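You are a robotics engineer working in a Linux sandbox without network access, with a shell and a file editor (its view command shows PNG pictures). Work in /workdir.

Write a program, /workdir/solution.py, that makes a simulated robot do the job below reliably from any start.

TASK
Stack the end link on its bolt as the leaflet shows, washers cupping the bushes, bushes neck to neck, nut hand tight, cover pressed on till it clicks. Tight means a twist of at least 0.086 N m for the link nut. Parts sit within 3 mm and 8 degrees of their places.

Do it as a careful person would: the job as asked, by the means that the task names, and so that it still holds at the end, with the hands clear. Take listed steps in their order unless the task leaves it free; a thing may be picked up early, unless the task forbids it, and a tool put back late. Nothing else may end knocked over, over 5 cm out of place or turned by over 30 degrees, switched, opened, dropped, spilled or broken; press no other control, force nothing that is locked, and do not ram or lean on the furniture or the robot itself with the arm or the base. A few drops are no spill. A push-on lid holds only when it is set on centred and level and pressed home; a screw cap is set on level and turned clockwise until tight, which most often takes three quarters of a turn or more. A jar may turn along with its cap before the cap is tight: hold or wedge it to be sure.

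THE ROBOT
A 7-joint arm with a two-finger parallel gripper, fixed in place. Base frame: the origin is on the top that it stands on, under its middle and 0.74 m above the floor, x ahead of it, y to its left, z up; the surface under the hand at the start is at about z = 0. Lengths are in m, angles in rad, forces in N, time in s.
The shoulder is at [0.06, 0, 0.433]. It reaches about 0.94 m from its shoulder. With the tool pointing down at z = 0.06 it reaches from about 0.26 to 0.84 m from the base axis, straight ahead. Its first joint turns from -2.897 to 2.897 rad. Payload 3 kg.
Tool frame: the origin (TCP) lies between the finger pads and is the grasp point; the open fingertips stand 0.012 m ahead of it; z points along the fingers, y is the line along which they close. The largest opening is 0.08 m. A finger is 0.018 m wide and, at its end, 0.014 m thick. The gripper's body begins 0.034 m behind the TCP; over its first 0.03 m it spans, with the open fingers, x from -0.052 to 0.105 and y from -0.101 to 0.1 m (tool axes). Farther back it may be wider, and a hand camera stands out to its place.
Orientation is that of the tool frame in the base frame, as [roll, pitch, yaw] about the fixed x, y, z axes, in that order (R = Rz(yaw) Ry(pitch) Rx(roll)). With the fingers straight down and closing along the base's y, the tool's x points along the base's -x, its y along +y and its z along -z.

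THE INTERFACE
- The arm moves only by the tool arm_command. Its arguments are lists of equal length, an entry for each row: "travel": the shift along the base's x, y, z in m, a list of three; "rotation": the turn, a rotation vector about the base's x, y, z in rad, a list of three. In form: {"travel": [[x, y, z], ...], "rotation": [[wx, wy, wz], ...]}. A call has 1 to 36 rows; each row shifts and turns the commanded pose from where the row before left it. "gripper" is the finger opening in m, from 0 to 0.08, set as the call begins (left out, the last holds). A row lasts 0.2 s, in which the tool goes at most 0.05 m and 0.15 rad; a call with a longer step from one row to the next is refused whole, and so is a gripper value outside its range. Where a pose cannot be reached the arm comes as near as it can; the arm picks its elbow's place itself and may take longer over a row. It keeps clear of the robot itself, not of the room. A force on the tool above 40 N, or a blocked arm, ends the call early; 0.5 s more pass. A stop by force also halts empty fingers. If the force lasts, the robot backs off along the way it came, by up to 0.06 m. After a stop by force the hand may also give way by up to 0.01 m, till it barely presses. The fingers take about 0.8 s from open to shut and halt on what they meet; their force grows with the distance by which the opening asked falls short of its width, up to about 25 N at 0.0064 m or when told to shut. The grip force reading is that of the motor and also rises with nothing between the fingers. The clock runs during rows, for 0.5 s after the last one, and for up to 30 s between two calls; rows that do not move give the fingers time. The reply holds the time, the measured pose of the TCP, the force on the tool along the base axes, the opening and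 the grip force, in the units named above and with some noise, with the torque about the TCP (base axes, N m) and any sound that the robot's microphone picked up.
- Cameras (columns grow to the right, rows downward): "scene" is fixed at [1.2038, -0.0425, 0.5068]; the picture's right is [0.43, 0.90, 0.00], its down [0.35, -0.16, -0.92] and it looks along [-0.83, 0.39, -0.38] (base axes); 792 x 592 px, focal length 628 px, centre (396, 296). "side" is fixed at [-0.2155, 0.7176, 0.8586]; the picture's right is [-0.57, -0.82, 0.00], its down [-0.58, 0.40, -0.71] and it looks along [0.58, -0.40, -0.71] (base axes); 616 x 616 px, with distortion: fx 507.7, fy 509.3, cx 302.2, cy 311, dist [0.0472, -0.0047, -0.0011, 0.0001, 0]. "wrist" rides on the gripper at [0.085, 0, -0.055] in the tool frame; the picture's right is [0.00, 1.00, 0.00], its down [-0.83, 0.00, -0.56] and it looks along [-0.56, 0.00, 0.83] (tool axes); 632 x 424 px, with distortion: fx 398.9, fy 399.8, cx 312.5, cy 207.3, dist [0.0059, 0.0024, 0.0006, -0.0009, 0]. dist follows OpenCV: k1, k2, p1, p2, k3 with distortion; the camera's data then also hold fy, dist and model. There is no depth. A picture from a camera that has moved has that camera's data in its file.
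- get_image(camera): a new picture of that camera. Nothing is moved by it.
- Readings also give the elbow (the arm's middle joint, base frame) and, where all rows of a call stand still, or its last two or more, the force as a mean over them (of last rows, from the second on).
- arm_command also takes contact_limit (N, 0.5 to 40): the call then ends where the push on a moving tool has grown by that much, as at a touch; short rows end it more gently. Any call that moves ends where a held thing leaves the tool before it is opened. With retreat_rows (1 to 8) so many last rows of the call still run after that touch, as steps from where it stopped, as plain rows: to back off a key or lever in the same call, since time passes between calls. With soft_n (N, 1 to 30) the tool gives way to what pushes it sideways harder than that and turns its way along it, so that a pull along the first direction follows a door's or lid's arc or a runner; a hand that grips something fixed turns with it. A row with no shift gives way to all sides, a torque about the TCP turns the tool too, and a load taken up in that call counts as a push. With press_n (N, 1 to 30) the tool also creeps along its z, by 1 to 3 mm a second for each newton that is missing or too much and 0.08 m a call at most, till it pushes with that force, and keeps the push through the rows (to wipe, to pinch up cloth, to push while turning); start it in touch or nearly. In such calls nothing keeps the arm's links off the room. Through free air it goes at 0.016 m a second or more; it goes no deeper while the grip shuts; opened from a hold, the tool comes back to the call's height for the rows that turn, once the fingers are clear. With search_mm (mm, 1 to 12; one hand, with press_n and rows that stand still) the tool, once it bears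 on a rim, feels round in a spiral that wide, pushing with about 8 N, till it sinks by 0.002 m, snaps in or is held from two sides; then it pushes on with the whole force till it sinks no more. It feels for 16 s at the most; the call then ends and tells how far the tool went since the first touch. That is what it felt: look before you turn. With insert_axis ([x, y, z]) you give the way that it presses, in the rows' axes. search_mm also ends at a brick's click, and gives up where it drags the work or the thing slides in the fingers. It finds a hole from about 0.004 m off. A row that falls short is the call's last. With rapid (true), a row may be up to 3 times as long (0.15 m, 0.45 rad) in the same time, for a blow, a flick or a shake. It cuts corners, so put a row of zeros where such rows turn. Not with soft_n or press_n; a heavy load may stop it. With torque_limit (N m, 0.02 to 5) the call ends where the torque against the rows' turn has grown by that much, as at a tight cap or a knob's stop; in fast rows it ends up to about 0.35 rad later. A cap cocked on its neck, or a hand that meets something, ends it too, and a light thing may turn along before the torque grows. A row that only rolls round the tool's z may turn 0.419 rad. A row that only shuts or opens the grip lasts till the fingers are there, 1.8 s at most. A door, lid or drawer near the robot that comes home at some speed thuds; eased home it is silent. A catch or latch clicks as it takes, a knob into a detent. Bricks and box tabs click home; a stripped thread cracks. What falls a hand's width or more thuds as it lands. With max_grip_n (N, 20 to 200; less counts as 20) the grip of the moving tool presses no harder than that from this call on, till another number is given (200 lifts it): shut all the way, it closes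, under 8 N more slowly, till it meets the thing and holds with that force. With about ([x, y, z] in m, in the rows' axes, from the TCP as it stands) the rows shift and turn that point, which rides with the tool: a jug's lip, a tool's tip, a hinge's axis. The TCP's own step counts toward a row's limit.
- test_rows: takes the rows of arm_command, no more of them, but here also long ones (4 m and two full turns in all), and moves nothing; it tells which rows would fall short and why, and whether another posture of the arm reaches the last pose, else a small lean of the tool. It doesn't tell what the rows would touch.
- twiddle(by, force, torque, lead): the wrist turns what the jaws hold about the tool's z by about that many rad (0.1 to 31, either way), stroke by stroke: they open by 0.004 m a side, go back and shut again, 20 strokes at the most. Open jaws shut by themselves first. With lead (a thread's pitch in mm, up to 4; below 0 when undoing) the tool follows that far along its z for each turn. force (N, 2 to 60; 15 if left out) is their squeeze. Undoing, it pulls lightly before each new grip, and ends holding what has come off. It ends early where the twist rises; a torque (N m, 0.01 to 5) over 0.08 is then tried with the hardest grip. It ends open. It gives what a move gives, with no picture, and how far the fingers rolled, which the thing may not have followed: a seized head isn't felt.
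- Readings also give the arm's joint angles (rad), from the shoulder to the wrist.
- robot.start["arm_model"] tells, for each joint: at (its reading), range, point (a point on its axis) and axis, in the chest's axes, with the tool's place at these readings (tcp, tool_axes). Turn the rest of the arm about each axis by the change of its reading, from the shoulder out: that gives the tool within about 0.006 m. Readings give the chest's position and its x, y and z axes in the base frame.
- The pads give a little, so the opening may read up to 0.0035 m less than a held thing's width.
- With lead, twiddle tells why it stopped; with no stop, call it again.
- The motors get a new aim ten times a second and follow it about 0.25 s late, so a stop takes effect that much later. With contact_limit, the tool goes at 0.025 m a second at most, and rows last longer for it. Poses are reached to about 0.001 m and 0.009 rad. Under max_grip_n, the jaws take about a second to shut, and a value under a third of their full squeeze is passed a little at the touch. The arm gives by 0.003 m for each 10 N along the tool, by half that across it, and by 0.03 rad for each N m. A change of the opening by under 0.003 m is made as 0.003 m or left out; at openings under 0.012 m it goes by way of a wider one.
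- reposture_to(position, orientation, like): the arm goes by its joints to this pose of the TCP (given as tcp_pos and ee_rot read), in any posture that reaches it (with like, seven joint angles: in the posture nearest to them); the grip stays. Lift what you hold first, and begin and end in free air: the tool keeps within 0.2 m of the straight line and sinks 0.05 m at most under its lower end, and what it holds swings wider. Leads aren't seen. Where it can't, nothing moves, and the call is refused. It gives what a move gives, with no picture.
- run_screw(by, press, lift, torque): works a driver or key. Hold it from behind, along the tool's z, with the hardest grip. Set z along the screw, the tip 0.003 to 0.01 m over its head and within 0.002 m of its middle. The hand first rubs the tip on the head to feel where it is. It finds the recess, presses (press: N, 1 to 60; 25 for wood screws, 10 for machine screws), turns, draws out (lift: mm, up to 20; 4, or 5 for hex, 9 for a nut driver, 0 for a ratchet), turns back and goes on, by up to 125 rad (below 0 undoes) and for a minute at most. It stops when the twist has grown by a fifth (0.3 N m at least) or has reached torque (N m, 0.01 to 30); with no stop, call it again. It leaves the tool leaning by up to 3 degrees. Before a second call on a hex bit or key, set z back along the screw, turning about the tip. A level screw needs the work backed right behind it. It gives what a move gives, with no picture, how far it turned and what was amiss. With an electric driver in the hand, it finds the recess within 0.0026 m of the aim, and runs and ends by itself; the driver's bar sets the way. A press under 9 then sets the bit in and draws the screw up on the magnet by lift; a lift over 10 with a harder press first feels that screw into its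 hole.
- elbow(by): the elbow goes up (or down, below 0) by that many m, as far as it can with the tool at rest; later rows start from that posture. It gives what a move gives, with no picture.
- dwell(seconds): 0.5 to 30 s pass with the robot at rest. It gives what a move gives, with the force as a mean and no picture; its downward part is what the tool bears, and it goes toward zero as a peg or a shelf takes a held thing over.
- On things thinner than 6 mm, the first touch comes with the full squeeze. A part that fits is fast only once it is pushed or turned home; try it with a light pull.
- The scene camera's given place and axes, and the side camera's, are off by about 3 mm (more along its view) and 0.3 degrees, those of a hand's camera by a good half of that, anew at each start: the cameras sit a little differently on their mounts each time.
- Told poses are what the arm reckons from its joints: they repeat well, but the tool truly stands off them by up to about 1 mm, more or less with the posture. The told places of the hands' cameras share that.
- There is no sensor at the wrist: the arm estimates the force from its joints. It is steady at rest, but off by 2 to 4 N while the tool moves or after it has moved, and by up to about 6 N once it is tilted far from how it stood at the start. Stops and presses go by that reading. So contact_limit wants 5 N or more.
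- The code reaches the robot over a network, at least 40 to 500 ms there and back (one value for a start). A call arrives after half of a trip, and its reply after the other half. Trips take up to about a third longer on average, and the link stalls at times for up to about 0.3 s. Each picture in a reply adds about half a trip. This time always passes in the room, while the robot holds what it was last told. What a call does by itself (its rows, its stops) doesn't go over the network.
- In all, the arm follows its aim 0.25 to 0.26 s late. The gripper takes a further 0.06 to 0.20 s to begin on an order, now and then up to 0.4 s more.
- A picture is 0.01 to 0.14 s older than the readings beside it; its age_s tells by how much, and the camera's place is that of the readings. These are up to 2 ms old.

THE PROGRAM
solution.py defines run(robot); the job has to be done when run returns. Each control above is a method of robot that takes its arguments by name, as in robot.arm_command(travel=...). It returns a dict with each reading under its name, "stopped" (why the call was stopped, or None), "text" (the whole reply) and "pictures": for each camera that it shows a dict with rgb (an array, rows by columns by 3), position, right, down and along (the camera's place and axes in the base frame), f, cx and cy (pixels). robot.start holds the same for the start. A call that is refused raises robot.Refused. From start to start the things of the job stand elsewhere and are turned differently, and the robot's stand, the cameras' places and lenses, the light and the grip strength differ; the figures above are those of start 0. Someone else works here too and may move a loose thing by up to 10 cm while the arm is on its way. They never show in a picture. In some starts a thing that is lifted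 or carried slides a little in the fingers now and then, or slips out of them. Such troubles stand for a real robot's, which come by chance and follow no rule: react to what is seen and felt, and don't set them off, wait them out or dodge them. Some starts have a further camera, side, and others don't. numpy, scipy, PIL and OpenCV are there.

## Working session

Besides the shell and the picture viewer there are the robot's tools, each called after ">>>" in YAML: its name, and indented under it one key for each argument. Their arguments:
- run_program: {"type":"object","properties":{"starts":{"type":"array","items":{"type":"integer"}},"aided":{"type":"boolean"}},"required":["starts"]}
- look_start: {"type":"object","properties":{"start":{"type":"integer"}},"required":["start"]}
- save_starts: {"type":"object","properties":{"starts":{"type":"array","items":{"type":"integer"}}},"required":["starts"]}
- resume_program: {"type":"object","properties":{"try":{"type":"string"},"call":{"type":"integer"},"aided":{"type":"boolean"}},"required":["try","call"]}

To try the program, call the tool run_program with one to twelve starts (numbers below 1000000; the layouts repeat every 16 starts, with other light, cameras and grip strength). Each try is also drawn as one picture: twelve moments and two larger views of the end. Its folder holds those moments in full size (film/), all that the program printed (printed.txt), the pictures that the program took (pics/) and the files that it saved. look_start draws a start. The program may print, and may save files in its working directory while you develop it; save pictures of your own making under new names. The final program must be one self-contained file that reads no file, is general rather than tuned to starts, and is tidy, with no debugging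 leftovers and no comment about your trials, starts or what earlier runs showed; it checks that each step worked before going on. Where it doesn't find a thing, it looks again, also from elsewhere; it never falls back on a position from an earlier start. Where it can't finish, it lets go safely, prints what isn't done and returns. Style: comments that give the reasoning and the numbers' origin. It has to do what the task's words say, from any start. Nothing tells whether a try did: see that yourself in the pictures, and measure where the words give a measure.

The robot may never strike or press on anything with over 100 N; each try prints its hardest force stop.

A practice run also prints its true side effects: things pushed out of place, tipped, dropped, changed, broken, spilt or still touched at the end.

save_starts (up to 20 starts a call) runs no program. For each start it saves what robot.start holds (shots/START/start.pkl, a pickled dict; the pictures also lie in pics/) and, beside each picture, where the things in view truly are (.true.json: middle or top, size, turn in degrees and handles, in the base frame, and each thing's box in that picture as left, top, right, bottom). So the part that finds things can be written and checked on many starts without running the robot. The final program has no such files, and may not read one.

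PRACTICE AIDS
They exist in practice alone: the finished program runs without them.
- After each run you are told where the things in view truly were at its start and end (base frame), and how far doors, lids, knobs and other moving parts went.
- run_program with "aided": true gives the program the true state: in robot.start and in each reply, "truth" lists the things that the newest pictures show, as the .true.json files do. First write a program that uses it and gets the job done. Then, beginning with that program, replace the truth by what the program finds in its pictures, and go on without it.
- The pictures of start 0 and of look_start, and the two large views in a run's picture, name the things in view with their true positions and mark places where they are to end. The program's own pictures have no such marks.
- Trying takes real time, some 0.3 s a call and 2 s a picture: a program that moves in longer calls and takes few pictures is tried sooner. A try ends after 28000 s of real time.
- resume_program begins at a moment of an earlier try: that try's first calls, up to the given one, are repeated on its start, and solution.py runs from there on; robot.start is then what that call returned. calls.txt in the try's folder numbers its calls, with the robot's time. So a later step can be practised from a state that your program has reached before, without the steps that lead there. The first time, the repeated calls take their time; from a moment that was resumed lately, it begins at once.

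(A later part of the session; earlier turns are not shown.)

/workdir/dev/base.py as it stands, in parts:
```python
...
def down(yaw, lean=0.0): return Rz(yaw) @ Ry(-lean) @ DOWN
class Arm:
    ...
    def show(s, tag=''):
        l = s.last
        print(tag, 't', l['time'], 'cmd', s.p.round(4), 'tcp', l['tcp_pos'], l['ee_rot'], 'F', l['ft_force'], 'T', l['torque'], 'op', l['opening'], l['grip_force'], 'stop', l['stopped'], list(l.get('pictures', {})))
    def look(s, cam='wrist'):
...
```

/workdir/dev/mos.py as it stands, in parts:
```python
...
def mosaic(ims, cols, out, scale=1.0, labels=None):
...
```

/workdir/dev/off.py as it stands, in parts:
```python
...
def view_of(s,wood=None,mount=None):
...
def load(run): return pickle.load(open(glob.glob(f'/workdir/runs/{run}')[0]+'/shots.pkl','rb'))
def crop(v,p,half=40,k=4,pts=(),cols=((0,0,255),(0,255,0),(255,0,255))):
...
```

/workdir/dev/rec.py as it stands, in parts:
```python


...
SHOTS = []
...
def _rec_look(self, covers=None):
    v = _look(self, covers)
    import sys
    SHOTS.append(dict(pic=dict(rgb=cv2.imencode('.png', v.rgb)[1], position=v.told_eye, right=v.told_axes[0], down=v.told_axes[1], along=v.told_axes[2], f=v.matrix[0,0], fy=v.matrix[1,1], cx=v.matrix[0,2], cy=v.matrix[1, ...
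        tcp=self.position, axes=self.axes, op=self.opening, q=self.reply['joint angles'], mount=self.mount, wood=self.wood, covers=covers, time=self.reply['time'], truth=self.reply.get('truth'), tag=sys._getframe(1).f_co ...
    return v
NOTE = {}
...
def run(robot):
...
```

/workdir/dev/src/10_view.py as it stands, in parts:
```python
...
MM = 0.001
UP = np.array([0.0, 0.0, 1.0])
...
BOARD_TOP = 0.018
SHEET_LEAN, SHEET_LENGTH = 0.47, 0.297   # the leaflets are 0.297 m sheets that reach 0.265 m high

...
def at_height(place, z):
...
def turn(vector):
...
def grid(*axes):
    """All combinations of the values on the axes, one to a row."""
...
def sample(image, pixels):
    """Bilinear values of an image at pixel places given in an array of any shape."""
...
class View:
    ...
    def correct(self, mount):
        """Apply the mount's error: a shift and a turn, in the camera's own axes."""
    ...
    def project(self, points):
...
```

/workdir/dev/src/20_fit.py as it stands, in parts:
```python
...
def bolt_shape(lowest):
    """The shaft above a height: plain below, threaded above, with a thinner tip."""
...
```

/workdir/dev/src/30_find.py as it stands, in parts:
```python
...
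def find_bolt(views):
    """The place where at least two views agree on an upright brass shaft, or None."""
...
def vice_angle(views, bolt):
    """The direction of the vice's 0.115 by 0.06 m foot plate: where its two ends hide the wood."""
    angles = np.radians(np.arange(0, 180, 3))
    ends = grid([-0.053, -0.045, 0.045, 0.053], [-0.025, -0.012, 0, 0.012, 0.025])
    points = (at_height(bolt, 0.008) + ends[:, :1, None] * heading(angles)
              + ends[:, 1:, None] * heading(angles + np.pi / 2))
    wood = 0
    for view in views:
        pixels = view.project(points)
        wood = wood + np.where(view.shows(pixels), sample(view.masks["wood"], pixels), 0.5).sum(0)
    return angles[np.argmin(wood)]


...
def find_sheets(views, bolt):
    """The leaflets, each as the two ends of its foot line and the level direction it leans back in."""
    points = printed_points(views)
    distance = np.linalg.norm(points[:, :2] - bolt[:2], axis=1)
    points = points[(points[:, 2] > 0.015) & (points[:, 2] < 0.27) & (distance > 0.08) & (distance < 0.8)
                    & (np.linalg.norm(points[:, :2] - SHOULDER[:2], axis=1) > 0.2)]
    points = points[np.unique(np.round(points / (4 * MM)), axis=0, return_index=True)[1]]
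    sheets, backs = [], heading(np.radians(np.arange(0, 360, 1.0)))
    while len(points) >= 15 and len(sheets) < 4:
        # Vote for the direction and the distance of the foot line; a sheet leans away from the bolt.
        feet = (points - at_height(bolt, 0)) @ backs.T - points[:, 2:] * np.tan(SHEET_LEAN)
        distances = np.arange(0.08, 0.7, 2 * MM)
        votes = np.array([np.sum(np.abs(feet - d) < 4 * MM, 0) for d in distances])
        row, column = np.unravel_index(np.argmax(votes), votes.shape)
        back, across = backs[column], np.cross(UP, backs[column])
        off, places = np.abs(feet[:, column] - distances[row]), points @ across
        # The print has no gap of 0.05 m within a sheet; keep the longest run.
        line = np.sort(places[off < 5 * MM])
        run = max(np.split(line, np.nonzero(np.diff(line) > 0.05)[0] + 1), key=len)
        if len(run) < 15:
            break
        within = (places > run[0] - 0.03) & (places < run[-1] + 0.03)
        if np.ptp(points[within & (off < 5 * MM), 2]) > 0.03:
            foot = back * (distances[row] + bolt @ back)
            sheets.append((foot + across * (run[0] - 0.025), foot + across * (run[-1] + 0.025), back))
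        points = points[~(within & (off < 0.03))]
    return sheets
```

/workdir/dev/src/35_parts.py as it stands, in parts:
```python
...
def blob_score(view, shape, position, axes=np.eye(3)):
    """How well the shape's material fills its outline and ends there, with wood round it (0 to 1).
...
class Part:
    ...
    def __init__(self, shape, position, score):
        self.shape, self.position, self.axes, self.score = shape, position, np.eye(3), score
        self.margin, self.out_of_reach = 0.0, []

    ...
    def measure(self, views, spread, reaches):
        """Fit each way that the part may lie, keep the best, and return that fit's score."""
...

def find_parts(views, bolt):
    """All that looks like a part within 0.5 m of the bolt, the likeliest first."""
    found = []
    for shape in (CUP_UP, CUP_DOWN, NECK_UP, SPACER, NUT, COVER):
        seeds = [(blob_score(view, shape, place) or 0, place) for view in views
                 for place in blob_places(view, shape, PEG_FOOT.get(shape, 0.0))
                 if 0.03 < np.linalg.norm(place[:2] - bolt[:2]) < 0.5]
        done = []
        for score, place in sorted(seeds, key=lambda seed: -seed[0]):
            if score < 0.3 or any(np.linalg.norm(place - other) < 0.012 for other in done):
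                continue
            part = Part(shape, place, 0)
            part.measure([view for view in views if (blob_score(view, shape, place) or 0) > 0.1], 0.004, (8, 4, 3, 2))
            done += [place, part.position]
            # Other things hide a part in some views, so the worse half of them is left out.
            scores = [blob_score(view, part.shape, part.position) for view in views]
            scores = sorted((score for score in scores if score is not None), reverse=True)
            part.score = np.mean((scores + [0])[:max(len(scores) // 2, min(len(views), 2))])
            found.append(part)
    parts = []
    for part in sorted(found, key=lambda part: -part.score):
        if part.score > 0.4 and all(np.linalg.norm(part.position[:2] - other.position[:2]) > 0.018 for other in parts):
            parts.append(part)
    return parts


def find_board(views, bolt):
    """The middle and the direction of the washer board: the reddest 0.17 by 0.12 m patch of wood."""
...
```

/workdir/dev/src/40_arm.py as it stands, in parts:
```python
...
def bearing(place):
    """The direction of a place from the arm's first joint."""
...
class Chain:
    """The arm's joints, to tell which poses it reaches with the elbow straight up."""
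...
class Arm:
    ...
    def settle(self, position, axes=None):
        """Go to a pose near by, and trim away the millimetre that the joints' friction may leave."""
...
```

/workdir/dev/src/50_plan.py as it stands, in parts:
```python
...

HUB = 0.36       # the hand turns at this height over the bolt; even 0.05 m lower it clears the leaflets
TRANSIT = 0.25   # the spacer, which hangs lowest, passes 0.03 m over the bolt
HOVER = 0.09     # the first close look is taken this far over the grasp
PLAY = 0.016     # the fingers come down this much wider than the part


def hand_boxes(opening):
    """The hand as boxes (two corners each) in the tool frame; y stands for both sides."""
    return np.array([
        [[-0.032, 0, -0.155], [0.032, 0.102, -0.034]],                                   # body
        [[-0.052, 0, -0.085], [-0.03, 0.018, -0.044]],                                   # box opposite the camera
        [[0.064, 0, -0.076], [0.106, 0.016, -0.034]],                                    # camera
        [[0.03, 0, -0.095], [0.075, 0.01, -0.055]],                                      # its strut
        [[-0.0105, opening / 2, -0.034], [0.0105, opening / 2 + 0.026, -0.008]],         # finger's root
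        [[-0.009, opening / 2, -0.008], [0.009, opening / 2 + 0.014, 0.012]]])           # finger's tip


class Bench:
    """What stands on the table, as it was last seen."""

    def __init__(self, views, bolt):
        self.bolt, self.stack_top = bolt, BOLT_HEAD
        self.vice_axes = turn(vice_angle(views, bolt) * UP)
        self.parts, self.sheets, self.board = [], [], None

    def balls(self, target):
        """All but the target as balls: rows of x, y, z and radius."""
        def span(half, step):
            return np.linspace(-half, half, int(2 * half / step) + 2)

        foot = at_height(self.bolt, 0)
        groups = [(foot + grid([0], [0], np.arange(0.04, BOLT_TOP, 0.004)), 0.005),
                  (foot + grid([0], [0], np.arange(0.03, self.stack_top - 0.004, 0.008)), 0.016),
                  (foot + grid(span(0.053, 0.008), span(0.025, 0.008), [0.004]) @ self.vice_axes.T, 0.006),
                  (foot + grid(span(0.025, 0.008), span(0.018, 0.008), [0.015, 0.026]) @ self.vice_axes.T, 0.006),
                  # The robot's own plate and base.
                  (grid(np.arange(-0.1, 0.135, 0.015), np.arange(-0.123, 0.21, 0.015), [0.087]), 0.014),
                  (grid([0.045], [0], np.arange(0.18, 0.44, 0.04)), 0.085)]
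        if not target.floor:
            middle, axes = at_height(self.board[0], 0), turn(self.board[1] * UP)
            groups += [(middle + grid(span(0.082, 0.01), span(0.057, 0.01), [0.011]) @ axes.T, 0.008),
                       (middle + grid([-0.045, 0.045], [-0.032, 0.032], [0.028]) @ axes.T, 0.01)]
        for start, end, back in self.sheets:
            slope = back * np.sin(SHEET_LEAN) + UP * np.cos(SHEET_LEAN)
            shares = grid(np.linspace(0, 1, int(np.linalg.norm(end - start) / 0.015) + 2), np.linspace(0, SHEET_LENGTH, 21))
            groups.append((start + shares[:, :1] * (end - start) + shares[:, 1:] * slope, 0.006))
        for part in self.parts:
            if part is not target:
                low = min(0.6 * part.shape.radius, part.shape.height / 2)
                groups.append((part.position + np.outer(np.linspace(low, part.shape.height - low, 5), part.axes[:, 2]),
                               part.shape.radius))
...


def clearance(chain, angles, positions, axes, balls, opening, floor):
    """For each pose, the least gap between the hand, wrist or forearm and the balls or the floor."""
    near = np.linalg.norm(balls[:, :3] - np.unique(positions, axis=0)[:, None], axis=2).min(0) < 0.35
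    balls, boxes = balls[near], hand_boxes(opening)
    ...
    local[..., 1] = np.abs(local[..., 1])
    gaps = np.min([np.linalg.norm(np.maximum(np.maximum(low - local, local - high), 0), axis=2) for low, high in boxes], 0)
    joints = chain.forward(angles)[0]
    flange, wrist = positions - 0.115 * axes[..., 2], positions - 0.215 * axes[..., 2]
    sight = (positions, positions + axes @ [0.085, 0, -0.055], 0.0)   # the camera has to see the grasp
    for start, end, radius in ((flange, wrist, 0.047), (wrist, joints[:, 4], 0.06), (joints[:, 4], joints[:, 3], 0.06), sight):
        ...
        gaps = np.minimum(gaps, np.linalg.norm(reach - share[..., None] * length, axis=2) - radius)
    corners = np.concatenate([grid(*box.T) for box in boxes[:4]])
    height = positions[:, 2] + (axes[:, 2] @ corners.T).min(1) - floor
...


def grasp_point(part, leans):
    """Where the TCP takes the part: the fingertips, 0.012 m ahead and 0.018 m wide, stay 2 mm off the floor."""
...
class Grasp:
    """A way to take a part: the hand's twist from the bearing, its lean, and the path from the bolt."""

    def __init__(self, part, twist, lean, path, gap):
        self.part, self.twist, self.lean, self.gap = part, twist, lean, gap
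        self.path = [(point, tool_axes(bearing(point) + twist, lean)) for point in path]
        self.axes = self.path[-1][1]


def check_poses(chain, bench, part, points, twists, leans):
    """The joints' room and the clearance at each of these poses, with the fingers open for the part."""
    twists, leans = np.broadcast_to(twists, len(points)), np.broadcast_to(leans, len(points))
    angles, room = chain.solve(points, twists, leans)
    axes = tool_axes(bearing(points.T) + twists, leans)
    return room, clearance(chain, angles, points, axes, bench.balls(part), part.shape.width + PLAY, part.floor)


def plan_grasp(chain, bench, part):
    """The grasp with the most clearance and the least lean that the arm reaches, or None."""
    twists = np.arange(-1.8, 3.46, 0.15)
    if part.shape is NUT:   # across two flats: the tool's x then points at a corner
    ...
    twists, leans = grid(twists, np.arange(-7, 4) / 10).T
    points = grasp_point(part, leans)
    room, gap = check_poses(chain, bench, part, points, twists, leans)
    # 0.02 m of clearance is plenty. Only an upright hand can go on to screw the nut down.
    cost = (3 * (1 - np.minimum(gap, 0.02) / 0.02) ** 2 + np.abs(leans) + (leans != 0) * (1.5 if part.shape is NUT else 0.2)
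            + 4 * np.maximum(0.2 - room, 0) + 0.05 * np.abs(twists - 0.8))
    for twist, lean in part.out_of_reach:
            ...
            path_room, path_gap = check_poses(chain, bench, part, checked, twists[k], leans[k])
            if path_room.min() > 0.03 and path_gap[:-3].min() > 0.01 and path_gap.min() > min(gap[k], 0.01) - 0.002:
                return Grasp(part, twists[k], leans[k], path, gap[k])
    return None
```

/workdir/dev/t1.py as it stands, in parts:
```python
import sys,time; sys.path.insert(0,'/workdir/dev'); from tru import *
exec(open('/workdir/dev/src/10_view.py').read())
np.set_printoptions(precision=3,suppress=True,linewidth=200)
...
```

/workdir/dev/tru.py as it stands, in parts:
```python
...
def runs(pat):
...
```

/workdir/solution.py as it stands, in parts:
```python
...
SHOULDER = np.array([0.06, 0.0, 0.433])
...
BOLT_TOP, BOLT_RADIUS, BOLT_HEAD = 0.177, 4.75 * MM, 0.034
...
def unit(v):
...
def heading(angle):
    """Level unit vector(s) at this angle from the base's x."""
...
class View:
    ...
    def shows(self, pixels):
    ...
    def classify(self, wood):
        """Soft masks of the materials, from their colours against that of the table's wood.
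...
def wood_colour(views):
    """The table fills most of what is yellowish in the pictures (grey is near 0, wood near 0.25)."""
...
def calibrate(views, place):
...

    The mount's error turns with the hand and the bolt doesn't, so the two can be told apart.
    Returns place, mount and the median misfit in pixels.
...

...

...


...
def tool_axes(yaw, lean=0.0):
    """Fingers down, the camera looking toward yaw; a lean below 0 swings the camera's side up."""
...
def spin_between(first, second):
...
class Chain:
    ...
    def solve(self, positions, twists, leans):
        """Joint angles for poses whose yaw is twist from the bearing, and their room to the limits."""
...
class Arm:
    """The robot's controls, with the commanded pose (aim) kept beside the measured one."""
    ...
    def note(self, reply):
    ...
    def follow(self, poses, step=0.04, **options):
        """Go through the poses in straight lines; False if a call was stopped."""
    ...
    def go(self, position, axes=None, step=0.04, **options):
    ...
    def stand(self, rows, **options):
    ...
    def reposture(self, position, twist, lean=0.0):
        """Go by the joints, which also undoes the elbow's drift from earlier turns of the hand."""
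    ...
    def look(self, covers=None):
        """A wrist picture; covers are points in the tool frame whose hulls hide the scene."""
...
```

```bash
cd /workdir; python3 - <<'E'
p='/workdir/dev/src/35_parts.py'; s=open(p).read()
s=s.replace('''def find_parts(views, bolt):
    """All that looks like a part within 0.5 m of the bolt, the likeliest first."""
    found = []
''','''def on_board(board, place):
    middle, angle = board
    return np.all(np.abs((place - middle) @ turn(angle * UP))[:2] < [0.085, 0.06])


def find_parts(views, bolt, board):
    """All that looks like a part within 0.5 m of the bolt, the likeliest first."""
    found = []
''')
s=s.replace('''                 if 0.03 < np.linalg.norm(place[:2] - bolt[:2]) < 0.5]''','''                 if 0.03 < np.linalg.norm(place[:2] - bolt[:2]) < 0.5 and on_board(board, place) == (place[2] > 0)]''')
open(p,'w').write(s)
p='/workdir/dev/src/50_plan.py'; s=open(p).read()
s=s.replace('''            if path_room.min() > 0.03 and path_gap[:-3].min() > 0.01 and path_gap.min() > min(gap[k], 0.01) - 0.002:
                return Grasp(part, twists[k], leans[k], path, gap[k])''','''            if path_room.min() > 0.03 and path_gap.min() > min(gap[k], 0.01) - 0.002:
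                return Grasp(part, twists[k], leans[k], path, np.r_[path_gap[:-2], gap[k]])''')
s=s.replace("def __init__(self, part, twist, lean, path, gap):\n        self.part, self.twist, self.lean, self.gap = part, twist, lean, gap","def __init__(self, part, twist, lean, path, gaps):\n        self.part, self.twist, self.lean, self.gaps = part, twist, lean, gaps")
open(p,'w').write(s)
E
cat > dev/t8.py <<'E'
exec(open('/workdir/dev/off.py').read())
chain=Chain(pickle.load(open('/workdir/shots/0/start.pkl','rb')))
for st,S in runs('010_*'):
    V=[view_of(s,S[-1]['wood']) for s in S]; b=find_bolt(V[:14])
    f=Fit(V[7:],bolt_shape(0.05),at_height(b,0),[.005,.005,.001,0,0,0],mount_spread=[.002]*3+[.0035]*3,reaches=(14,8,5,3,2))
    b=f.position
    for v in V: v.correct(f.mount)
    B=Bench(V,b); B.board=find_board(V[:18],b); B.parts=find_parts(V[:18],b,B.board); B.sheets=find_sheets(V[:18],b)
    o=[]; ALL=B.parts
    for p in ALL:
        if p.score<0.62: o.append('ghost %s %.2f'%(p.shape.name,p.score)); continue
        r=[]
        for top in (0.034,0.168):
            B.stack_top=top; B.parts=ALL if top<0.1 or p.shape not in(NUT,COVER) else [q for q in ALL if q.shape in(NUT,COVER)]
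            g=plan_grasp(chain,B,p); r.append((-9,'NONE') if g is None else (g.gaps.min(),'%.1f/%.1f/%.0f'%(g.twist,g.lean,g.gaps.min()*1000)))
        if min(r)[0]<0.01: o.append('%s d%.0f %s %s'%(p.shape.name[:4],1000*np.linalg.norm((p.position-b)[:2]),r[0][1],r[1][1]))
    print(st,len(B.sheets),' | '.join(o))
    if len(B.sheets)>2: print(B.sheets)
E
python3 dev/t8.py
```

```text
32 2 bush d112 1.0/0.0/5 0.4/0.0/4
34 2 
35 2 cove d66 -0.9/-0.3/9 2.2/0.3/9
36 2 wash d314 2.7/-0.4/9 2.7/-0.4/9 | wash d302 2.5/-0.4/9 2.5/-0.4/9 | ghost cover 0.59 | ghost cover 0.52
37 2 bush d51 1.3/0.1/-2 NONE | nut d275 NONE NONE
39 2 cove d52 2.2/0.0/0 2.2/-0.5/1 | ghost cover 0.51
40 3 bush d102 NONE NONE | nut d144 NONE NONE
[(array([ 0.248, -0.493,  0.   ]), array([ 0.712, -0.493,  0.   ]), array([-0., -1.,  0.])), (array([ 0.047, -0.439,  0.   ]), array([ 0.209, -0.549,  0.   ]), array([-0.559, -0.829,  0.   ])), (array([ 0.312, -0.336,  0.   ]), array([ 0.435, -0.417,  0.   ]), array([-0.545, -0.839,  0.   ]))]
41 2 ghost cover 0.51
42 2 nut d99 1.1/0.0/4 1.1/-0.4/-1 | ghost cover 0.46
43 2 
45 2 bush d82 3.1/0.2/4 3.1/0.2/4
47 2 nut d82 0.8/0.0/6 1.8/0.0/14
```

```bash
cd /workdir; cat > dev/t9.py <<'E'
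exec(open('/workdir/dev/off.py').read())
S=load('010_start39'); V=[view_of(s,S[-1]['wood']) for s in S]; b=find_bolt(V[:14])
f=Fit(V[7:],bolt_shape(0.05),at_height(b,0),[.005,.005,.001,0,0,0],mount_spread=[.002]*3+[.0035]*3,reaches=(14,8,5,3,2)); b=f.position
R=turn(vice_angle(V,b)*UP); ims=[]
for k in (7,9,11,12,19,21):
    v=V[k]; P=[]
    for hx,hy,z in ((.0575,.03,.008),(.03,.0225,.03)):
        t=np.linspace(-1,1,25); e=np.r_[np.c_[t,t*0+1],np.c_[t,t*0-1],np.c_[t*0+1,t],np.c_[t*0-1,t]]*[hx,hy]
        P.append(v.project(at_height(b,0)+np.c_[e,np.full(100,z)]@R.T))
    ims.append(np.uint8(255*(crop(v,at_height(b,0.01),85,3,P)/255.)**0.6))
mosaic(ims,3,'dev/m.png')
E
python3 dev/t9.py
```

```text
(no output)
```

View /workdir/dev/m.png

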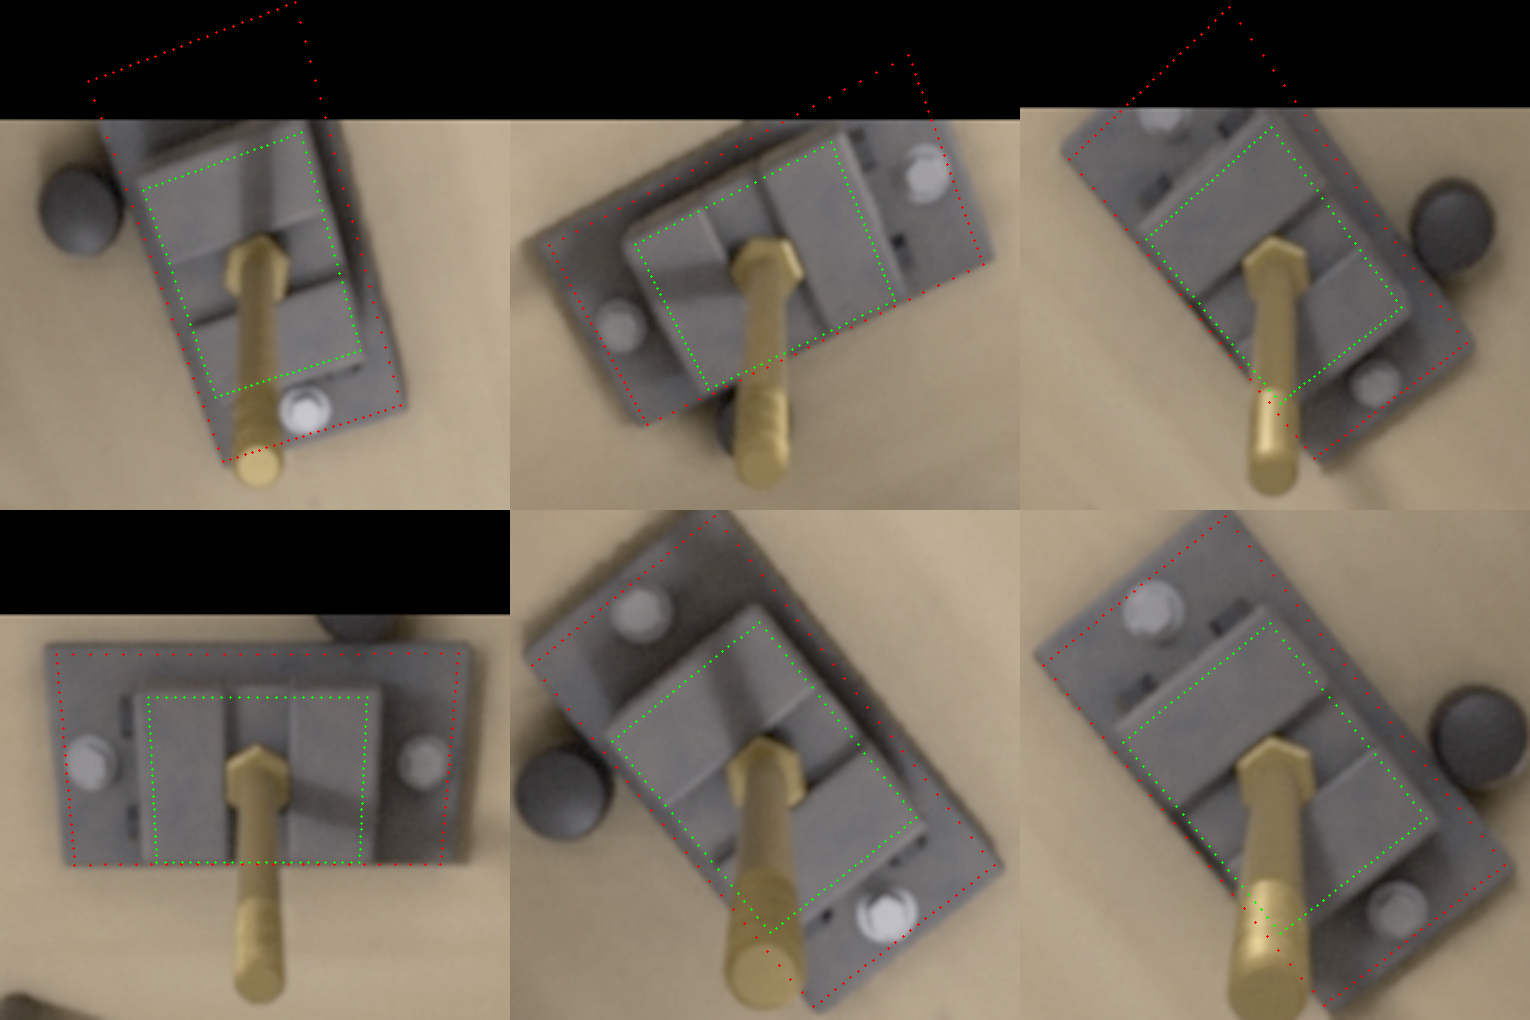

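```bash
cd /workdir; python3 - <<'E'
p='/workdir/dev/src/30_find.py'; s=open(p).read()
s=s.replace("0.115 by 0.06 m foot plate","0.12 by 0.064 m foot plate").replace("np.arange(0, 180, 3))\n    ends = grid([-0.053, -0.045, 0.045, 0.053], [-0.025, -0.012, 0, 0.012, 0.025])","np.arange(0, 180, 1.5))\n    ends = grid([-0.058, -0.05, -0.04, 0.04, 0.05, 0.058], [-0.031, -0.025, -0.012, 0.012, 0.025, 0.031])").replace("at_height(bolt, 0.008)","at_height(bolt, 0.01)")
a=s.index("        if np.ptp(points[within"); b=s.index("        points = points[~(within")
s=s[:a]+'''        # Where any view sees wood through the plane, there is no sheet; that gives its true ends.
        marks = np.arange(run[0] - 0.05, run[-1] + 0.05, 2 * MM)
        feet = back * (distances[row] + bolt @ back) + np.outer(marks, across)
        patch = feet[:, None] + np.outer([0.012, 0.025, 0.04, 0.06], UP + back * np.tan(SHEET_LEAN))
        wood = [(sample(view.masks["wood"] * view.open, view.project(patch))).mean(1) for view in views]
        solid = feet[np.max(wood, 0) < 0.6]
        if len(solid) > 40:   # 0.08 m, half the narrow leaflet
            sheets.append((solid[0], solid[-1], back))
'''+s[b:]
open(p,'w').write(s)

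p='/workdir/dev/src/50_plan.py'; s=open(p).read()
s=s.replace("PLAY = 0.016 ","PLAY = 0.011 ")
a=s.index("def hand_boxes"); b=s.index("class Bench")
s=s[:a]+'''def hand_boxes(opening):
    """The hand as boxes: origin and axes in the tool frame, and two corners. y stands for both sides."""
    straight, camera = (np.zeros(3), np.eye(3)), (CAMERA, turn([0, -0.593, 0]))
    return [(*straight, [-0.024, 0, -0.06], [0.024, 0.102, -0.034]),                          # body
            (*straight, [-0.032, 0, -0.155], [0.032, 0.102, -0.055]),
            (*straight, [-0.052, 0, -0.085], [-0.03, 0.018, -0.044]),                         # box opposite the camera
            (*camera, [-0.015, 0, -0.015], [0.015, 0.015, 0.015]),                            # camera
            (*camera, [-0.065, 0, -0.012], [0, 0.009, 0.012]),                                # its strut
            (*straight, [-0.0105, opening / 2, -0.034], [0.0105, opening / 2 + 0.026, -0.008]),   # finger's root
            (*straight, [-0.009, opening / 2, -0.008], [0.009, opening / 2 + 0.014, 0.012])]      # finger's tip


'''+s[b:]
s=s.replace("HUB = 0.36 ","CAMERA = np.array([0.085, 0, -0.055])\nHUB = 0.36 ")
s=s.replace("grid(span(0.053, 0.008), span(0.025, 0.008), [0.004]) @ self.vice_axes.T, 0.006)","grid(span(0.056, 0.006), span(0.028, 0.006), [0.006]) @ self.vice_axes.T, 0.005)")
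s=s.replace("grid(span(0.025, 0.008), span(0.018, 0.008), [0.015, 0.026]) @ self.vice_axes.T, 0.006)","grid(span(0.029, 0.007), span(0.02, 0.007), [0.018, 0.028]) @ self.vice_axes.T, 0.005)")
a=s.index("            slope = back"); b=s.index("        for part in self.parts:")
s=s[:a]+'''            # The face leans back; under its two edges the stand reaches 0.19 m behind the foot line.
            heights = np.linspace(0, SHEET_HEIGHT, 21)
            face = np.outer(heights, UP + back * np.tan(SHEET_LEAN))
            side = [z * UP + depth * back for z in heights for depth in np.arange(z * np.tan(SHEET_LEAN), 0.19 - 0.2 * z, 0.015)]
            feet = np.linspace(start, end, int(np.linalg.norm(end - start) / 0.015) + 2)
            groups += [((feet[:, None] + face).reshape(-1, 3), 0.005), (start + side, 0.005), (end + side, 0.005)]
'''+s[b:]
a=s.index("    gaps = np.min([np.linalg"); b=s.index("    joints = chain")
s=s[:a]+'''    gaps = np.inf
    for origin, frame, low, high in boxes:
        inside = (local - origin) @ frame
        gaps = np.minimum(gaps, np.linalg.norm(inside - np.clip(inside, low, high), axis=2))
'''+s[b:]
s=s.replace("axes @ [0.085, 0, -0.055]","axes @ CAMERA")
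s=s.replace("np.concatenate([grid(*box.T) for box in boxes[:4]])","np.concatenate([origin + grid(*zip(low, high)) @ frame.T for origin, frame, low, high in boxes[:-2]])")
a=s.index("    twists = np.arange(-1.8"); b=s.index("    points = grasp_point(part, leans)")
s=s[:a]+'''    twists, leans = grid(np.arange(-1.8, 3.46, 0.1), np.arange(-8, 5) / 10).T
    # The nut is taken across two flats, with the tool's x at a corner; the fingers turn it the last bit.
    askew = np.arctan2(part.axes[1, 0], part.axes[0, 0]) - bearing(part.position) - twists
    askew = np.abs((askew + np.pi / 6) % (np.pi / 3) - np.pi / 6) * (part.shape is NUT)
    twists, leans, askew = twists[askew < 0.25], leans[askew < 0.25], askew[askew < 0.25]
'''+s[b:]
s=s.replace("+ 4 * np.maximum(0.2 - room, 0) + 0.05","+ 3 * askew + 4 * np.maximum(0.2 - room, 0) + 0.05")
open(p,'w').write(s)
p='/workdir/dev/src/10_view.py'; s=open(p).read()
s=s.replace("SHEET_LEAN, SHEET_LENGTH = 0.47, 0.297 ","SHEET_LEAN, SHEET_HEIGHT = 0.47, 0.265 ")
open(p,'w').write(s)
E
python3 - <<'E'
exec(open('/workdir/dev/off.py').read()); print(turn([0,-0.593,0]))
E
sed -i 's/^    if len(B.sheets)>2: print(B.sheets)/    print("      w",[np.linalg.norm(a-b).round(3) for a,b,_ in B.sheets])/' dev/t8.py; time python3 dev/t8.py | sed 's/np.float64//g'
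```

```text
[[ 0.829 -0.    -0.559]
 [ 0.     1.    -0.   ]
 [ 0.559  0.     0.829]]
32 2 bush d112 0.5/0.0/11 0.4/0.0/7
      w [(0.424), (0.174)]
34 2 
      w [(0.42), (0.166)]
35 2 cove d66 -1.0/-0.3/6 -1.0/-0.3/6
      w [(0.388), (0.174)]
36 2 ghost cover 0.59 | ghost cover 0.52
      w [(0.416), (0.16)]
37 2 bush d51 1.3/0.2/2 1.3/0.4/1 | nut d275 -0.6/0.1/1 -0.6/0.1/1
      w [(0.426), (0.178)]
39 2 bush d146 0.6/-0.1/8 0.6/-0.1/8 | cove d52 -1.0/0.0/0 2.1/-0.1/-0 | ghost cover 0.51
      w [(0.42), (0.178)]
40 2 
      w [(0.422), (0.16)]
41 2 ghost cover 0.51
      w [(0.42), (0.172)]
42 2 nut d99 1.3/0.0/14 1.3/0.0/8 | ghost cover 0.46
      w [(0.42), (0.16)]
43 2 
      w [(0.424), (0.164)]
45 2 bush d82 2.5/-0.1/5 2.5/-0.1/4
      w [(0.42), (0.164)]
47 2 
      w [(0.35), (0.162)]
real	2m56.014s
user	2m47.683s
sys	0m2.875s
```

```bash
cd /workdir; python3 - <<'E'
p='/workdir/dev/src/30_find.py'; s=open(p).read()
s=s.replace("run[0] - 0.05, run[-1] + 0.05","run[0] - 0.12, run[-1] + 0.12")
s=s.replace('''        solid = feet[np.max(wood, 0) < 0.6]
''','''        solid = np.nonzero(np.max(wood, 0) < 0.6)[0]
        solid = feet[max(np.split(solid, np.nonzero(np.diff(solid) > 15)[0] + 1), key=len)]
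''')
open(p,'w').write(s)
p='/workdir/dev/src/35_parts.py'; s=open(p).read()
s=s.replace("self.margin, self.out_of_reach = 0.0, []","self.margin, self.inspected, self.out_of_reach = 0.0, False, []")
open(p,'w').write(s)
p='/workdir/dev/src/50_plan.py'; s=open(p).read()
s=s.replace("(leans != 0) * (1.5 if part.shape is NUT else 0.2)","0.2 * (leans != 0)").replace(" Only an upright hand can go on to screw the nut down.","")
s=s.replace('''    angles, room = chain.solve(points, twists, leans)
    axes = tool_axes(bearing(points.T) + twists, leans)
    return room, clearance(chain, angles, points, axes, bench.balls(part), part.shape.width + PLAY, part.floor)
''','''    angles, room = chain.solve(points, twists, leans)
    axes, gap, reached = tool_axes(bearing(points.T) + twists, leans), np.full(len(points), -1.0), room > 0
    if reached.any():
        gap[reached] = clearance(chain, angles[reached], points[reached], axes[reached], bench.balls(part),
                                 part.shape.width + PLAY, part.floor)
    return room, gap
''')
s=s.replace("axis=2).min(0) < 0.35","axis=2).min(0) < 0.2 + 0.6 * balls[:, 2]")
s=s.replace("    near = np.linalg.norm(balls[:, :3] - np.unique","    # The hand spans 0.11 m; the wrist and forearm stand out farther, but only high up.\n    near = np.linalg.norm(balls[:, :2] - np.unique").replace("np.unique(positions, axis=0)[:, None], axis=2).min(0) < 0.2 + 0.6 * balls[:, 2]","np.unique(positions[:, :2], axis=0)[:, None], axis=2).min(0) < 0.16 + balls[:, 2]")
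s=s.replace('''        self.parts, self.sheets, self.board = [], [], None
''','''        self.parts, self.sheets = [], []
        self.survey(views)

    def survey(self, views):
        self.board = find_board(views, self.bolt)
        self.parts = find_parts(views, self.bolt, self.board)
        sheets = find_sheets(views, self.bolt)
        self.sheets = sheets if len(sheets) >= len(self.sheets) else self.sheets + sheets
        log("survey", self.board, [np.round(s[:2], 3)[:, :2].tolist() for s in self.sheets])  #D
        for p in self.parts: log("   ", p.shape.name, p.position, "%.2f %.2f" % (p.score, p.margin))  #D

    def update(self, view):
        """Take in what one more picture shows; True if a part stands where none was known."""
        news = [part for part in find_parts([view], self.bolt, self.board) if part.score > 0.6
                and all(np.linalg.norm(part.position[:2] - known.position[:2]) > 0.012 for known in self.parts)]
        self.parts += news
        for p in news: log("new", p.shape.name, p.position, "%.2f %.2f" % (p.score, p.margin))  #D
        return bool(news)

    def choose(self, shape):
        """The part to try for this shape: the right way up if any, then one that hasn't been seen closely."""
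        parts = [part for part in self.parts if part.shape in shape.ways and (part.shape is shape or not part.inspected)]
        # What stands near the bolt goes first, while the stack is still low.
        return min(parts, default=None, key=lambda part: (
            part.score < 0.65, part.shape is not shape and 1 + part.margin, np.linalg.norm(part.position - self.bolt)))
''')
open(p,'w').write(s)
E
cat > dev/src/60_job.py <<'E'


# ---------------------------------------------------------------- the job

TWISTS = (-1.8, -0.9, 0.0, 0.9, 1.8, 2.7, 3.5)   # all round, within the last joint's range
TOUCH = 6.0      # N; the force reading wanders by up to 4 N
PITCH = 1.5      # mm, the bolt's thread


class Setback(Exception):
    """A step went wrong; another try may mend it."""


class Hold:
    """A part in the fingers: its foot and its axes in the tool frame."""

    def __init__(self, shape, arm, position, axes):
        self.shape, self.offset, self.axes = shape, (position - arm.position) @ arm.axes, arm.axes.T @ axes

    def tcp_for(self, foot, axes):
        return foot - axes @ self.offset


def shaft_end(view, bolt):
    """The height down to which the bolt is bare, read along its side that faces the camera."""
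    heights = np.arange(BOLT_TOP - 0.003, 0.02, -MM)
    points = bolt + np.outer(heights, UP) + 4 * MM * unit((view.eye - bolt) * [1, 1, 0])
    across = unit(np.cross(UP, view.eye - bolt))
    # A glare may bleach the middle of the shaft, so three lines along it are read.
    bare = np.max([sample(view.brassiness, view.project(points + k * MM * across)) for k in (-2.5, 0, 2.5)], 0) > 0.03
    return heights[np.argmax(np.cumsum(bare - 0.5))]


class Job:
    def __init__(self, robot):
        self.arm, self.bench, self.grasp, self.hold = Arm(robot), None, None, None

    # ---- looking round

    def sweep(self, position):
        views = []
        for twist in TWISTS[::1 if self.arm.reply["joint angles"][6] > -0.8 else -1]:
            self.arm.reposture(position, twist)
            views.append(self.arm.look())
        return views

    def find_bolt(self):
        arm, views = self.arm, []
        for place in [arm.position] + [at_height(SHOULDER, 0.42) + 0.45 * heading(angle) for angle in (0.0, 1.0, -1.0)]:
            views += self.sweep(place)
            arm.wood = wood_colour(views)
            for view in views:
                view.classify(arm.wood)
            bolt = find_bolt(views)
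            if bolt is not None:
                return bolt, views
        raise Setback("the bolt was not found")

    def set_up(self):
        """Find the bolt, calibrate the wrist camera on it and survey the table."""
        arm = self.arm
        bolt, far = self.find_bolt()
        near = []
        # The mount's error turns with the hand and the bolt doesn't, so views from all round tell them
        # apart. Views from beside the bolt fix the camera's distance, and leaning ones its height.
        for k, twist in enumerate(TWISTS[::-1]):
            arm.reposture(at_height(bolt, HUB), twist)
            near.append(arm.look())
            axes = tool_axes(bearing(bolt) + twist, -0.5 * (k % 2))
            arm.go(at_height(bolt, 0.23) + (0.04 if k % 4 < 2 else -0.04) * axes[:, 1], axes)
            near.append(arm.look())
            arm.go(at_height(bolt, HUB))
        views = far + near
        # The camera's told place also stands off the TCP's by a millimetre or so along the base's axes.
        arm.camera_shift = np.linalg.lstsq(np.concatenate([np.c_[np.eye(3), view.hand[1]] for view in near]),
                                           np.concatenate([view.told_eye - view.hand[0] for view in near]), rcond=None)[0][:3]
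        for view in views:
            view.told_eye -= arm.camera_shift
        bolt = find_bolt(near)
        if bolt is None:
            raise Setback("the bolt was lost from view")
        fit = Fit(near, bolt_shape(0.05), at_height(bolt, 0), [5 * MM, 5 * MM, MM, 0, 0, 0],
                  reaches=(14, 8, 5, 3, 2), mount_spread=[2 * MM] * 3 + [0.0035] * 3)
        log("calibration", fit.position * 1000, fit.mount * 1000, fit.score, arm.camera_shift * 1000)  #D
        if fit.score < 0.35:
            raise Setback("the camera could not be calibrated on the bolt")
        arm.mount = fit.mount
        for view in views:
            view.correct(arm.mount)
        self.bench = Bench(far[-7:] + near, fit.position)

    def look_for(self, shape):
        """Survey again from over the bolt, then from round it, till a part of this kind shows."""
        bench, views = self.bench, []
        out = heading(bearing(bench.bolt))
        for shift in (0 * out, 0.15 * out, 0.15 * np.cross(UP, out), -0.15 * np.cross(UP, out)):
            views += self.sweep(at_height(bench.bolt, HUB) + shift)
            bench.survey(views)
            part = bench.choose(shape)
            if part is not None and part.score > 0.65:
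                break
        self.arm.go(at_height(bench.bolt, HUB))

    # ---- moving

    def check(self, moved, what):
        """Raise if a move was stopped, or if the part that should be held is gone."""
        arm = self.arm
        if not moved: log("stopped", what, arm.reply["text"])  #D
        if self.hold and not abs(arm.opening - self.hold.shape.width) < 3 * MM:
            log("lost", arm.reply["text"])  #D
            raise Setback(f"the {self.hold.shape.name} slipped out {what}")
        if not moved:
            raise Setback(f"the arm was stopped {what}")

    def travel(self, poses, gaps, what):
        """Follow a path: briskly where it is clear by 0.015 m, else slowly and stopping at a touch."""
        tight = np.minimum(gaps, np.r_[gaps[0], gaps[:-1]]) < 0.015
        for stretch in np.split(np.arange(len(poses)), np.nonzero(np.diff(tight))[0] + 1):
            options = dict(step=0.005, contact_limit=8) if tight[stretch[0]] else {}
            self.check(self.arm.follow([poses[k] for k in stretch], **options), what)

    def withdraw(self):
        """Back along the last grasp's path to over the bolt."""
        arm, grasp = self.arm, self.grasp
        if grasp:
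            hover = grasp.path[-1][0]
            if arm.position[2] < hover[2] - 0.005:
                self.check(arm.go(at_height(arm.aim[0], hover[2]), step=0.005, contact_limit=15), "lifting")
            last = np.argmin([np.linalg.norm(point - arm.position) for point, _ in grasp.path])
            self.travel(grasp.path[last::-1], grasp.gaps[last::-1], "on the way to the bolt")
            self.grasp = None

    def rise(self):
        self.withdraw()
        self.arm.go(at_height(self.arm.aim[0], HUB))

    # ---- taking a part

    def approach(self, part):
        """Bring the open hand over the part; returns the picture taken there."""
        arm, bench = self.arm, self.bench
        grasp = plan_grasp(arm.chain, bench, part)
        if grasp is None:
            bench.parts.remove(part)
            raise Setback(f"the {part.shape.name} can't be reached")
        log("plan", part.shape.name, part.position, "twist %.1f lean %.1f" % (grasp.twist, grasp.lean), (grasp.gaps * 1000).round()[-8:])  #D
        arm.reposture(at_height(bench.bolt, HUB), grasp.twist, grasp.lean)
        if not arm.reaches(grasp.path + [(grasp_point(part, grasp.lean), grasp.axes)]):
            part.out_of_reach.append((grasp.twist, grasp.lean))
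            raise Setback(f"the arm would fall short of the {part.shape.name}")
        self.check(arm.go(*grasp.path[0], gripper=part.shape.width + PLAY), "over the bolt")
        self.grasp = grasp
        self.travel(grasp.path[1:], grasp.gaps[1:-1], f"on the way to the {part.shape.name}")

        # Someone may have moved this part, or put another one next to it.
        view = arm.look()
        changed = bench.update(view)
        before = part.position
        score = part.measure([view], 4 * MM, (16, 8, 4, 3, 2))
        log("hover", part.shape.name, (part.position - before) * 1000, "%.2f %.2f" % (score, part.margin), blob_score(view, part.shape, part.position, part.axes))  #D
        if score < 0.3 or (blob_score(view, part.shape, part.position, part.axes) or 0) < 0.25:
            bench.parts.remove(part)
            raise Setback(f"the {part.shape.name} is no longer where it was")
        if changed or np.linalg.norm(part.position - before) > 3 * MM:
            gap = check_poses(arm.chain, bench, part, grasp_point(part, grasp.lean)[None], grasp.twist, grasp.lean)[1][0]
            if gap < min(grasp.gaps[-1], 0.008) - 0.003:
                raise Setback(f"the way to the {part.shape.name} has changed")
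        return view

    def take(self, part, shape):
        """Come down round the part, measuring it on the way, and grip it if it lies as wanted."""
        arm = self.arm
        views = [self.approach(part)]
        lean = self.grasp.lean
        for height in (0.04, 0.0):
            goal = grasp_point(part, lean) + height * UP
            if not arm.go(goal, step=0.005, contact_limit=TOUCH):
                log("touch", arm.reply["text"])  #D
                part.out_of_reach.append((self.grasp.twist, lean))
                raise Setback(f"the hand touched something on the way down to the {part.shape.name}")
            views.append(arm.look())
            before = part.position
            score = part.measure(views, 2 * MM, (8, 4, 3, 2))
            log("down", height, part.shape.name, part.position * 1000, (part.position - before) * 1000, "%.2f %.2f" % (score, part.margin))  #D
            if score < 0.3 or (blob_score(views[-1], part.shape, part.position, part.axes) or 1) < 0.05:
                self.bench.parts.remove(part)
                raise Setback(f"the {part.shape.name} is no longer where it was")
            part.inspected = True
            if part.shape is not shape:
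                raise Setback(f"this {part.shape.name} lies the other way up")
        arm.settle(grasp_point(part, lean))
        self.hold = Hold(shape, arm, part.position, part.axes)
        self.hold.offset[1] = 0   # the fingers centre it
        arm.stand(2, gripper=0.0)
        log("gripped", arm.opening, arm.reply["grip_force"], self.hold.offset * 1000, arm.reply["ft_force"])  #D
        arm.look(covers=[])  #D
        self.bench.parts.remove(part)
        self.check(True, "of the closing fingers")
        self.withdraw()

    def measure_hold(self):
        """Look at the held part, which may have slid along the pads or turned between them."""
        arm, hold = self.arm, self.hold
        view = arm.look(covers=[])
        fit = Fit([view], hold.shape, arm.position + arm.axes @ hold.offset, [MM, 0.3 * MM, 1.5 * MM, 0, 0.05, 0.3 * (hold.shape is NUT)],
                  arm.axes @ hold.axes, frame=arm.axes, pivot=arm.position, reaches=(10, 5, 3, 2, 2))
        self.hold = Hold(hold.shape, arm, fit.position, fit.axes)
        log("hold", self.hold.offset * 1000, "change", (self.hold.offset - hold.offset) * 1000, spin_between(hold.axes, self.hold.axes), "%.2f %.2f" % (fit.score, fit.bias), arm.opening)  #D

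    # ---- putting it on the bolt

    def set_on_tip(self, depth):
        """Lower the held part onto the bolt, by depth at most; returns its foot's height over the tip."""
        arm, tip = self.arm, self.bench.bolt + BOLT_TOP * UP
        self.check(arm.go(self.hold.tcp_for(tip + 0.025 * UP, arm.aim[1]), step=0.02), "over the bolt")
        self.measure_hold()
        axis = arm.axes @ self.hold.axes[:, 2]
        axes = turn(np.cross(axis, UP)) @ arm.axes
        arm.settle(self.hold.tcp_for(tip + 0.004 * UP, axes), axes)
        log("over", (arm.position - arm.aim[0]) * 1000)  #D
        arm.look(covers=[])  #D
        arm.go(self.hold.tcp_for(tip - depth * UP, axes), step=0.0015, contact_limit=TOUCH)
        self.check(True, "at the bolt's tip")
        foot = (arm.position + arm.axes @ self.hold.offset - tip)
        log("tip", foot * 1000, arm.reply["stopped"], arm.reply["ft_force"])  #D
        return foot[2]

    def let_go(self):
        arm = self.arm
        arm.stand(2, gripper=self.hold.shape.width + PLAY)
        log("let go", arm.reply.get("heard"))  #D
        self.hold = None
        arm.go(at_height(arm.aim[0], 0.23), step=0.02)

    def slide_on(self, seat):
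        """Thread a washer, bush or spacer on the bolt and let it slide down to its seat."""
        arm, bench, shape = self.arm, self.bench, self.hold.shape
        for attempt in range(3):
            if self.set_on_tip(0.013) < -0.0075:
                break
        else:
            raise Setback(f"the {shape.name} would not go on the bolt")
        # The palm, 0.034 m behind the TCP, can't pass the bolt's tip.
        goal = self.hold.tcp_for(bench.bolt + (seat + MM) * UP, arm.aim[1])
        goal[2] = max(goal[2], BOLT_TOP - 0.026)
        arm.go(goal, step=0.004, contact_limit=TOUCH)
        log("slid", arm.position * 1000, arm.reply["stopped"], arm.reply["ft_force"])  #D
        self.let_go()
        bench.stack_top = seat + shape.height
        log("stack", shape.name, "%.4f" % bench.stack_top, "%.4f" % shaft_end(arm.look(), bench.bolt))  #D

    def screw_on(self, seat):
        arm, bench = self.arm, self.bench
        axis, lean = at_height(bench.bolt, 0), np.arcsin(-arm.aim[1][2, 0])
        yaw = np.arctan2(-arm.aim[1][1, 0], -arm.aim[1][0, 0]) - bearing(axis)
        yaw = (yaw + 2.2) % (2 * np.pi) - 2.2
        self.check(arm.follow([(arm.aim[0], tool_axes(bearing(axis) + t, lean)) for t in np.linspace(yaw, 2.4, 4)[1:]]), "over the bolt")
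        self.set_on_tip(0.006)
        # The first half turn is made without letting go, about the bolt's own axis.
        foot = at_height(axis, (arm.position + arm.axes @ self.hold.offset)[2] - MM)
        poses = [(self.hold.tcp_for(foot - PITCH * MM * a / (2 * np.pi) * UP, turn(-a * UP) @ arm.aim[1]), turn(-a * UP) @ arm.aim[1])
                 for a in np.arange(0, 3.3, 0.13)]
        moved = arm.follow(poses)
        log("turned", moved, arm.reply["text"])  #D
        position, axes = arm.position + arm.axes @ self.hold.offset, arm.axes @ self.hold.axes
        self.let_go()
        for attempt in range(6):
            arm.go(at_height(axis, HUB))
            arm.reposture(at_height(axis, HUB), 0.8)
            arm.go(at_height(axis, 0.225), gripper=NUT.width + PLAY)
            view = arm.look()
            fit = max((Fit([view], NUT, position, [0.2 * MM, 0.2 * MM, 2 * MM, 0, 0, 0.2], turn(a * UP)) for a in (0, 0.35, 0.7)), key=lambda f: f.score)
            log("nut", fit.position * 1000, fit.score)  #D
            if attempt and "twist" in str(reply["stopped"]):
                break
            arm.settle(at_height(axis, position[2] + NUT.grip))
            reply = arm.note(arm.robot.twiddle(by=20, force=15, torque=0.15, lead=PITCH))
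            log("twiddle", reply["text"])  #D
            position = at_height(axis, arm.position[2] - NUT.grip)

    def press_on(self, seat):
        arm = self.arm
        self.set_on_tip(0.012)
        rest = arm.aim[0]
        for give in (0.004, 0.007, 0.009, 0.011):
            arm.go(rest - give * UP, step=0.001)
            log("press", give, arm.position[2], arm.reply["ft_force"], arm.reply.get("heard"), arm.reply["stopped"])  #D
            if arm.reply.get("heard"):
                break
        arm.go(rest)
        self.let_go()
        arm.look()

    def add(self, shape, seat):
        for attempt in range(8):
            NOTE.update(shape=shape.name, seat=seat)  #D
            try:
                part = self.bench.choose(shape)
                if part is None or part.score < 0.65:
                    self.look_for(shape)
                    part = self.bench.choose(shape)
                if part is None:
                    raise Setback(f"no {shape.name} was found")
                self.take(part, shape)
                {NUT: self.screw_on, COVER: self.press_on}.get(shape, self.slide_on)(seat)
                self.rise()
                return
            except Setback as setback:
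                log("SETBACK", setback, self.arm.reply["time"])  #D
                if self.hold and "slipped" not in str(setback):
                    raise
                self.hold = None
                self.arm.stand(1, gripper=shape.width + PLAY)
                self.rise()
        raise Setback("gave up")


def run(robot):
    job = Job(robot)
    try:
        job.set_up()
        for shape, seat in STACK:
            job.add(shape, seat)
    except Setback as setback:
        print("Not done:", setback)
E
cat >> dev/rec.py <<'E'
np.set_printoptions(precision=3, suppress=True, linewidth=250)
_LOG = open('log.txt', 'w')
def log(*a):
    print('[%d]' % len(SHOTS), *[np.round(x, 2 if np.abs(x).max() > 0.9 else 3) if isinstance(x, np.ndarray) else str(x).replace('\n', ' | ') for x in a], file=_LOG, flush=True)
E
cat > dev/build.sh <<'E'
#!/bin/bash
cd /workdir
if [ "$1" = final ]; then cat dev/src/*.py | grep -v '#D$' > solution.py; else cat dev/src/*.py $1 dev/rec.py > solution.py; fi
python3 -m py_compile solution.py
E
chmod +x dev/build.sh; dev/build.sh; wc solution.py
```

```text
 1156  7362 61285 solution.py
```

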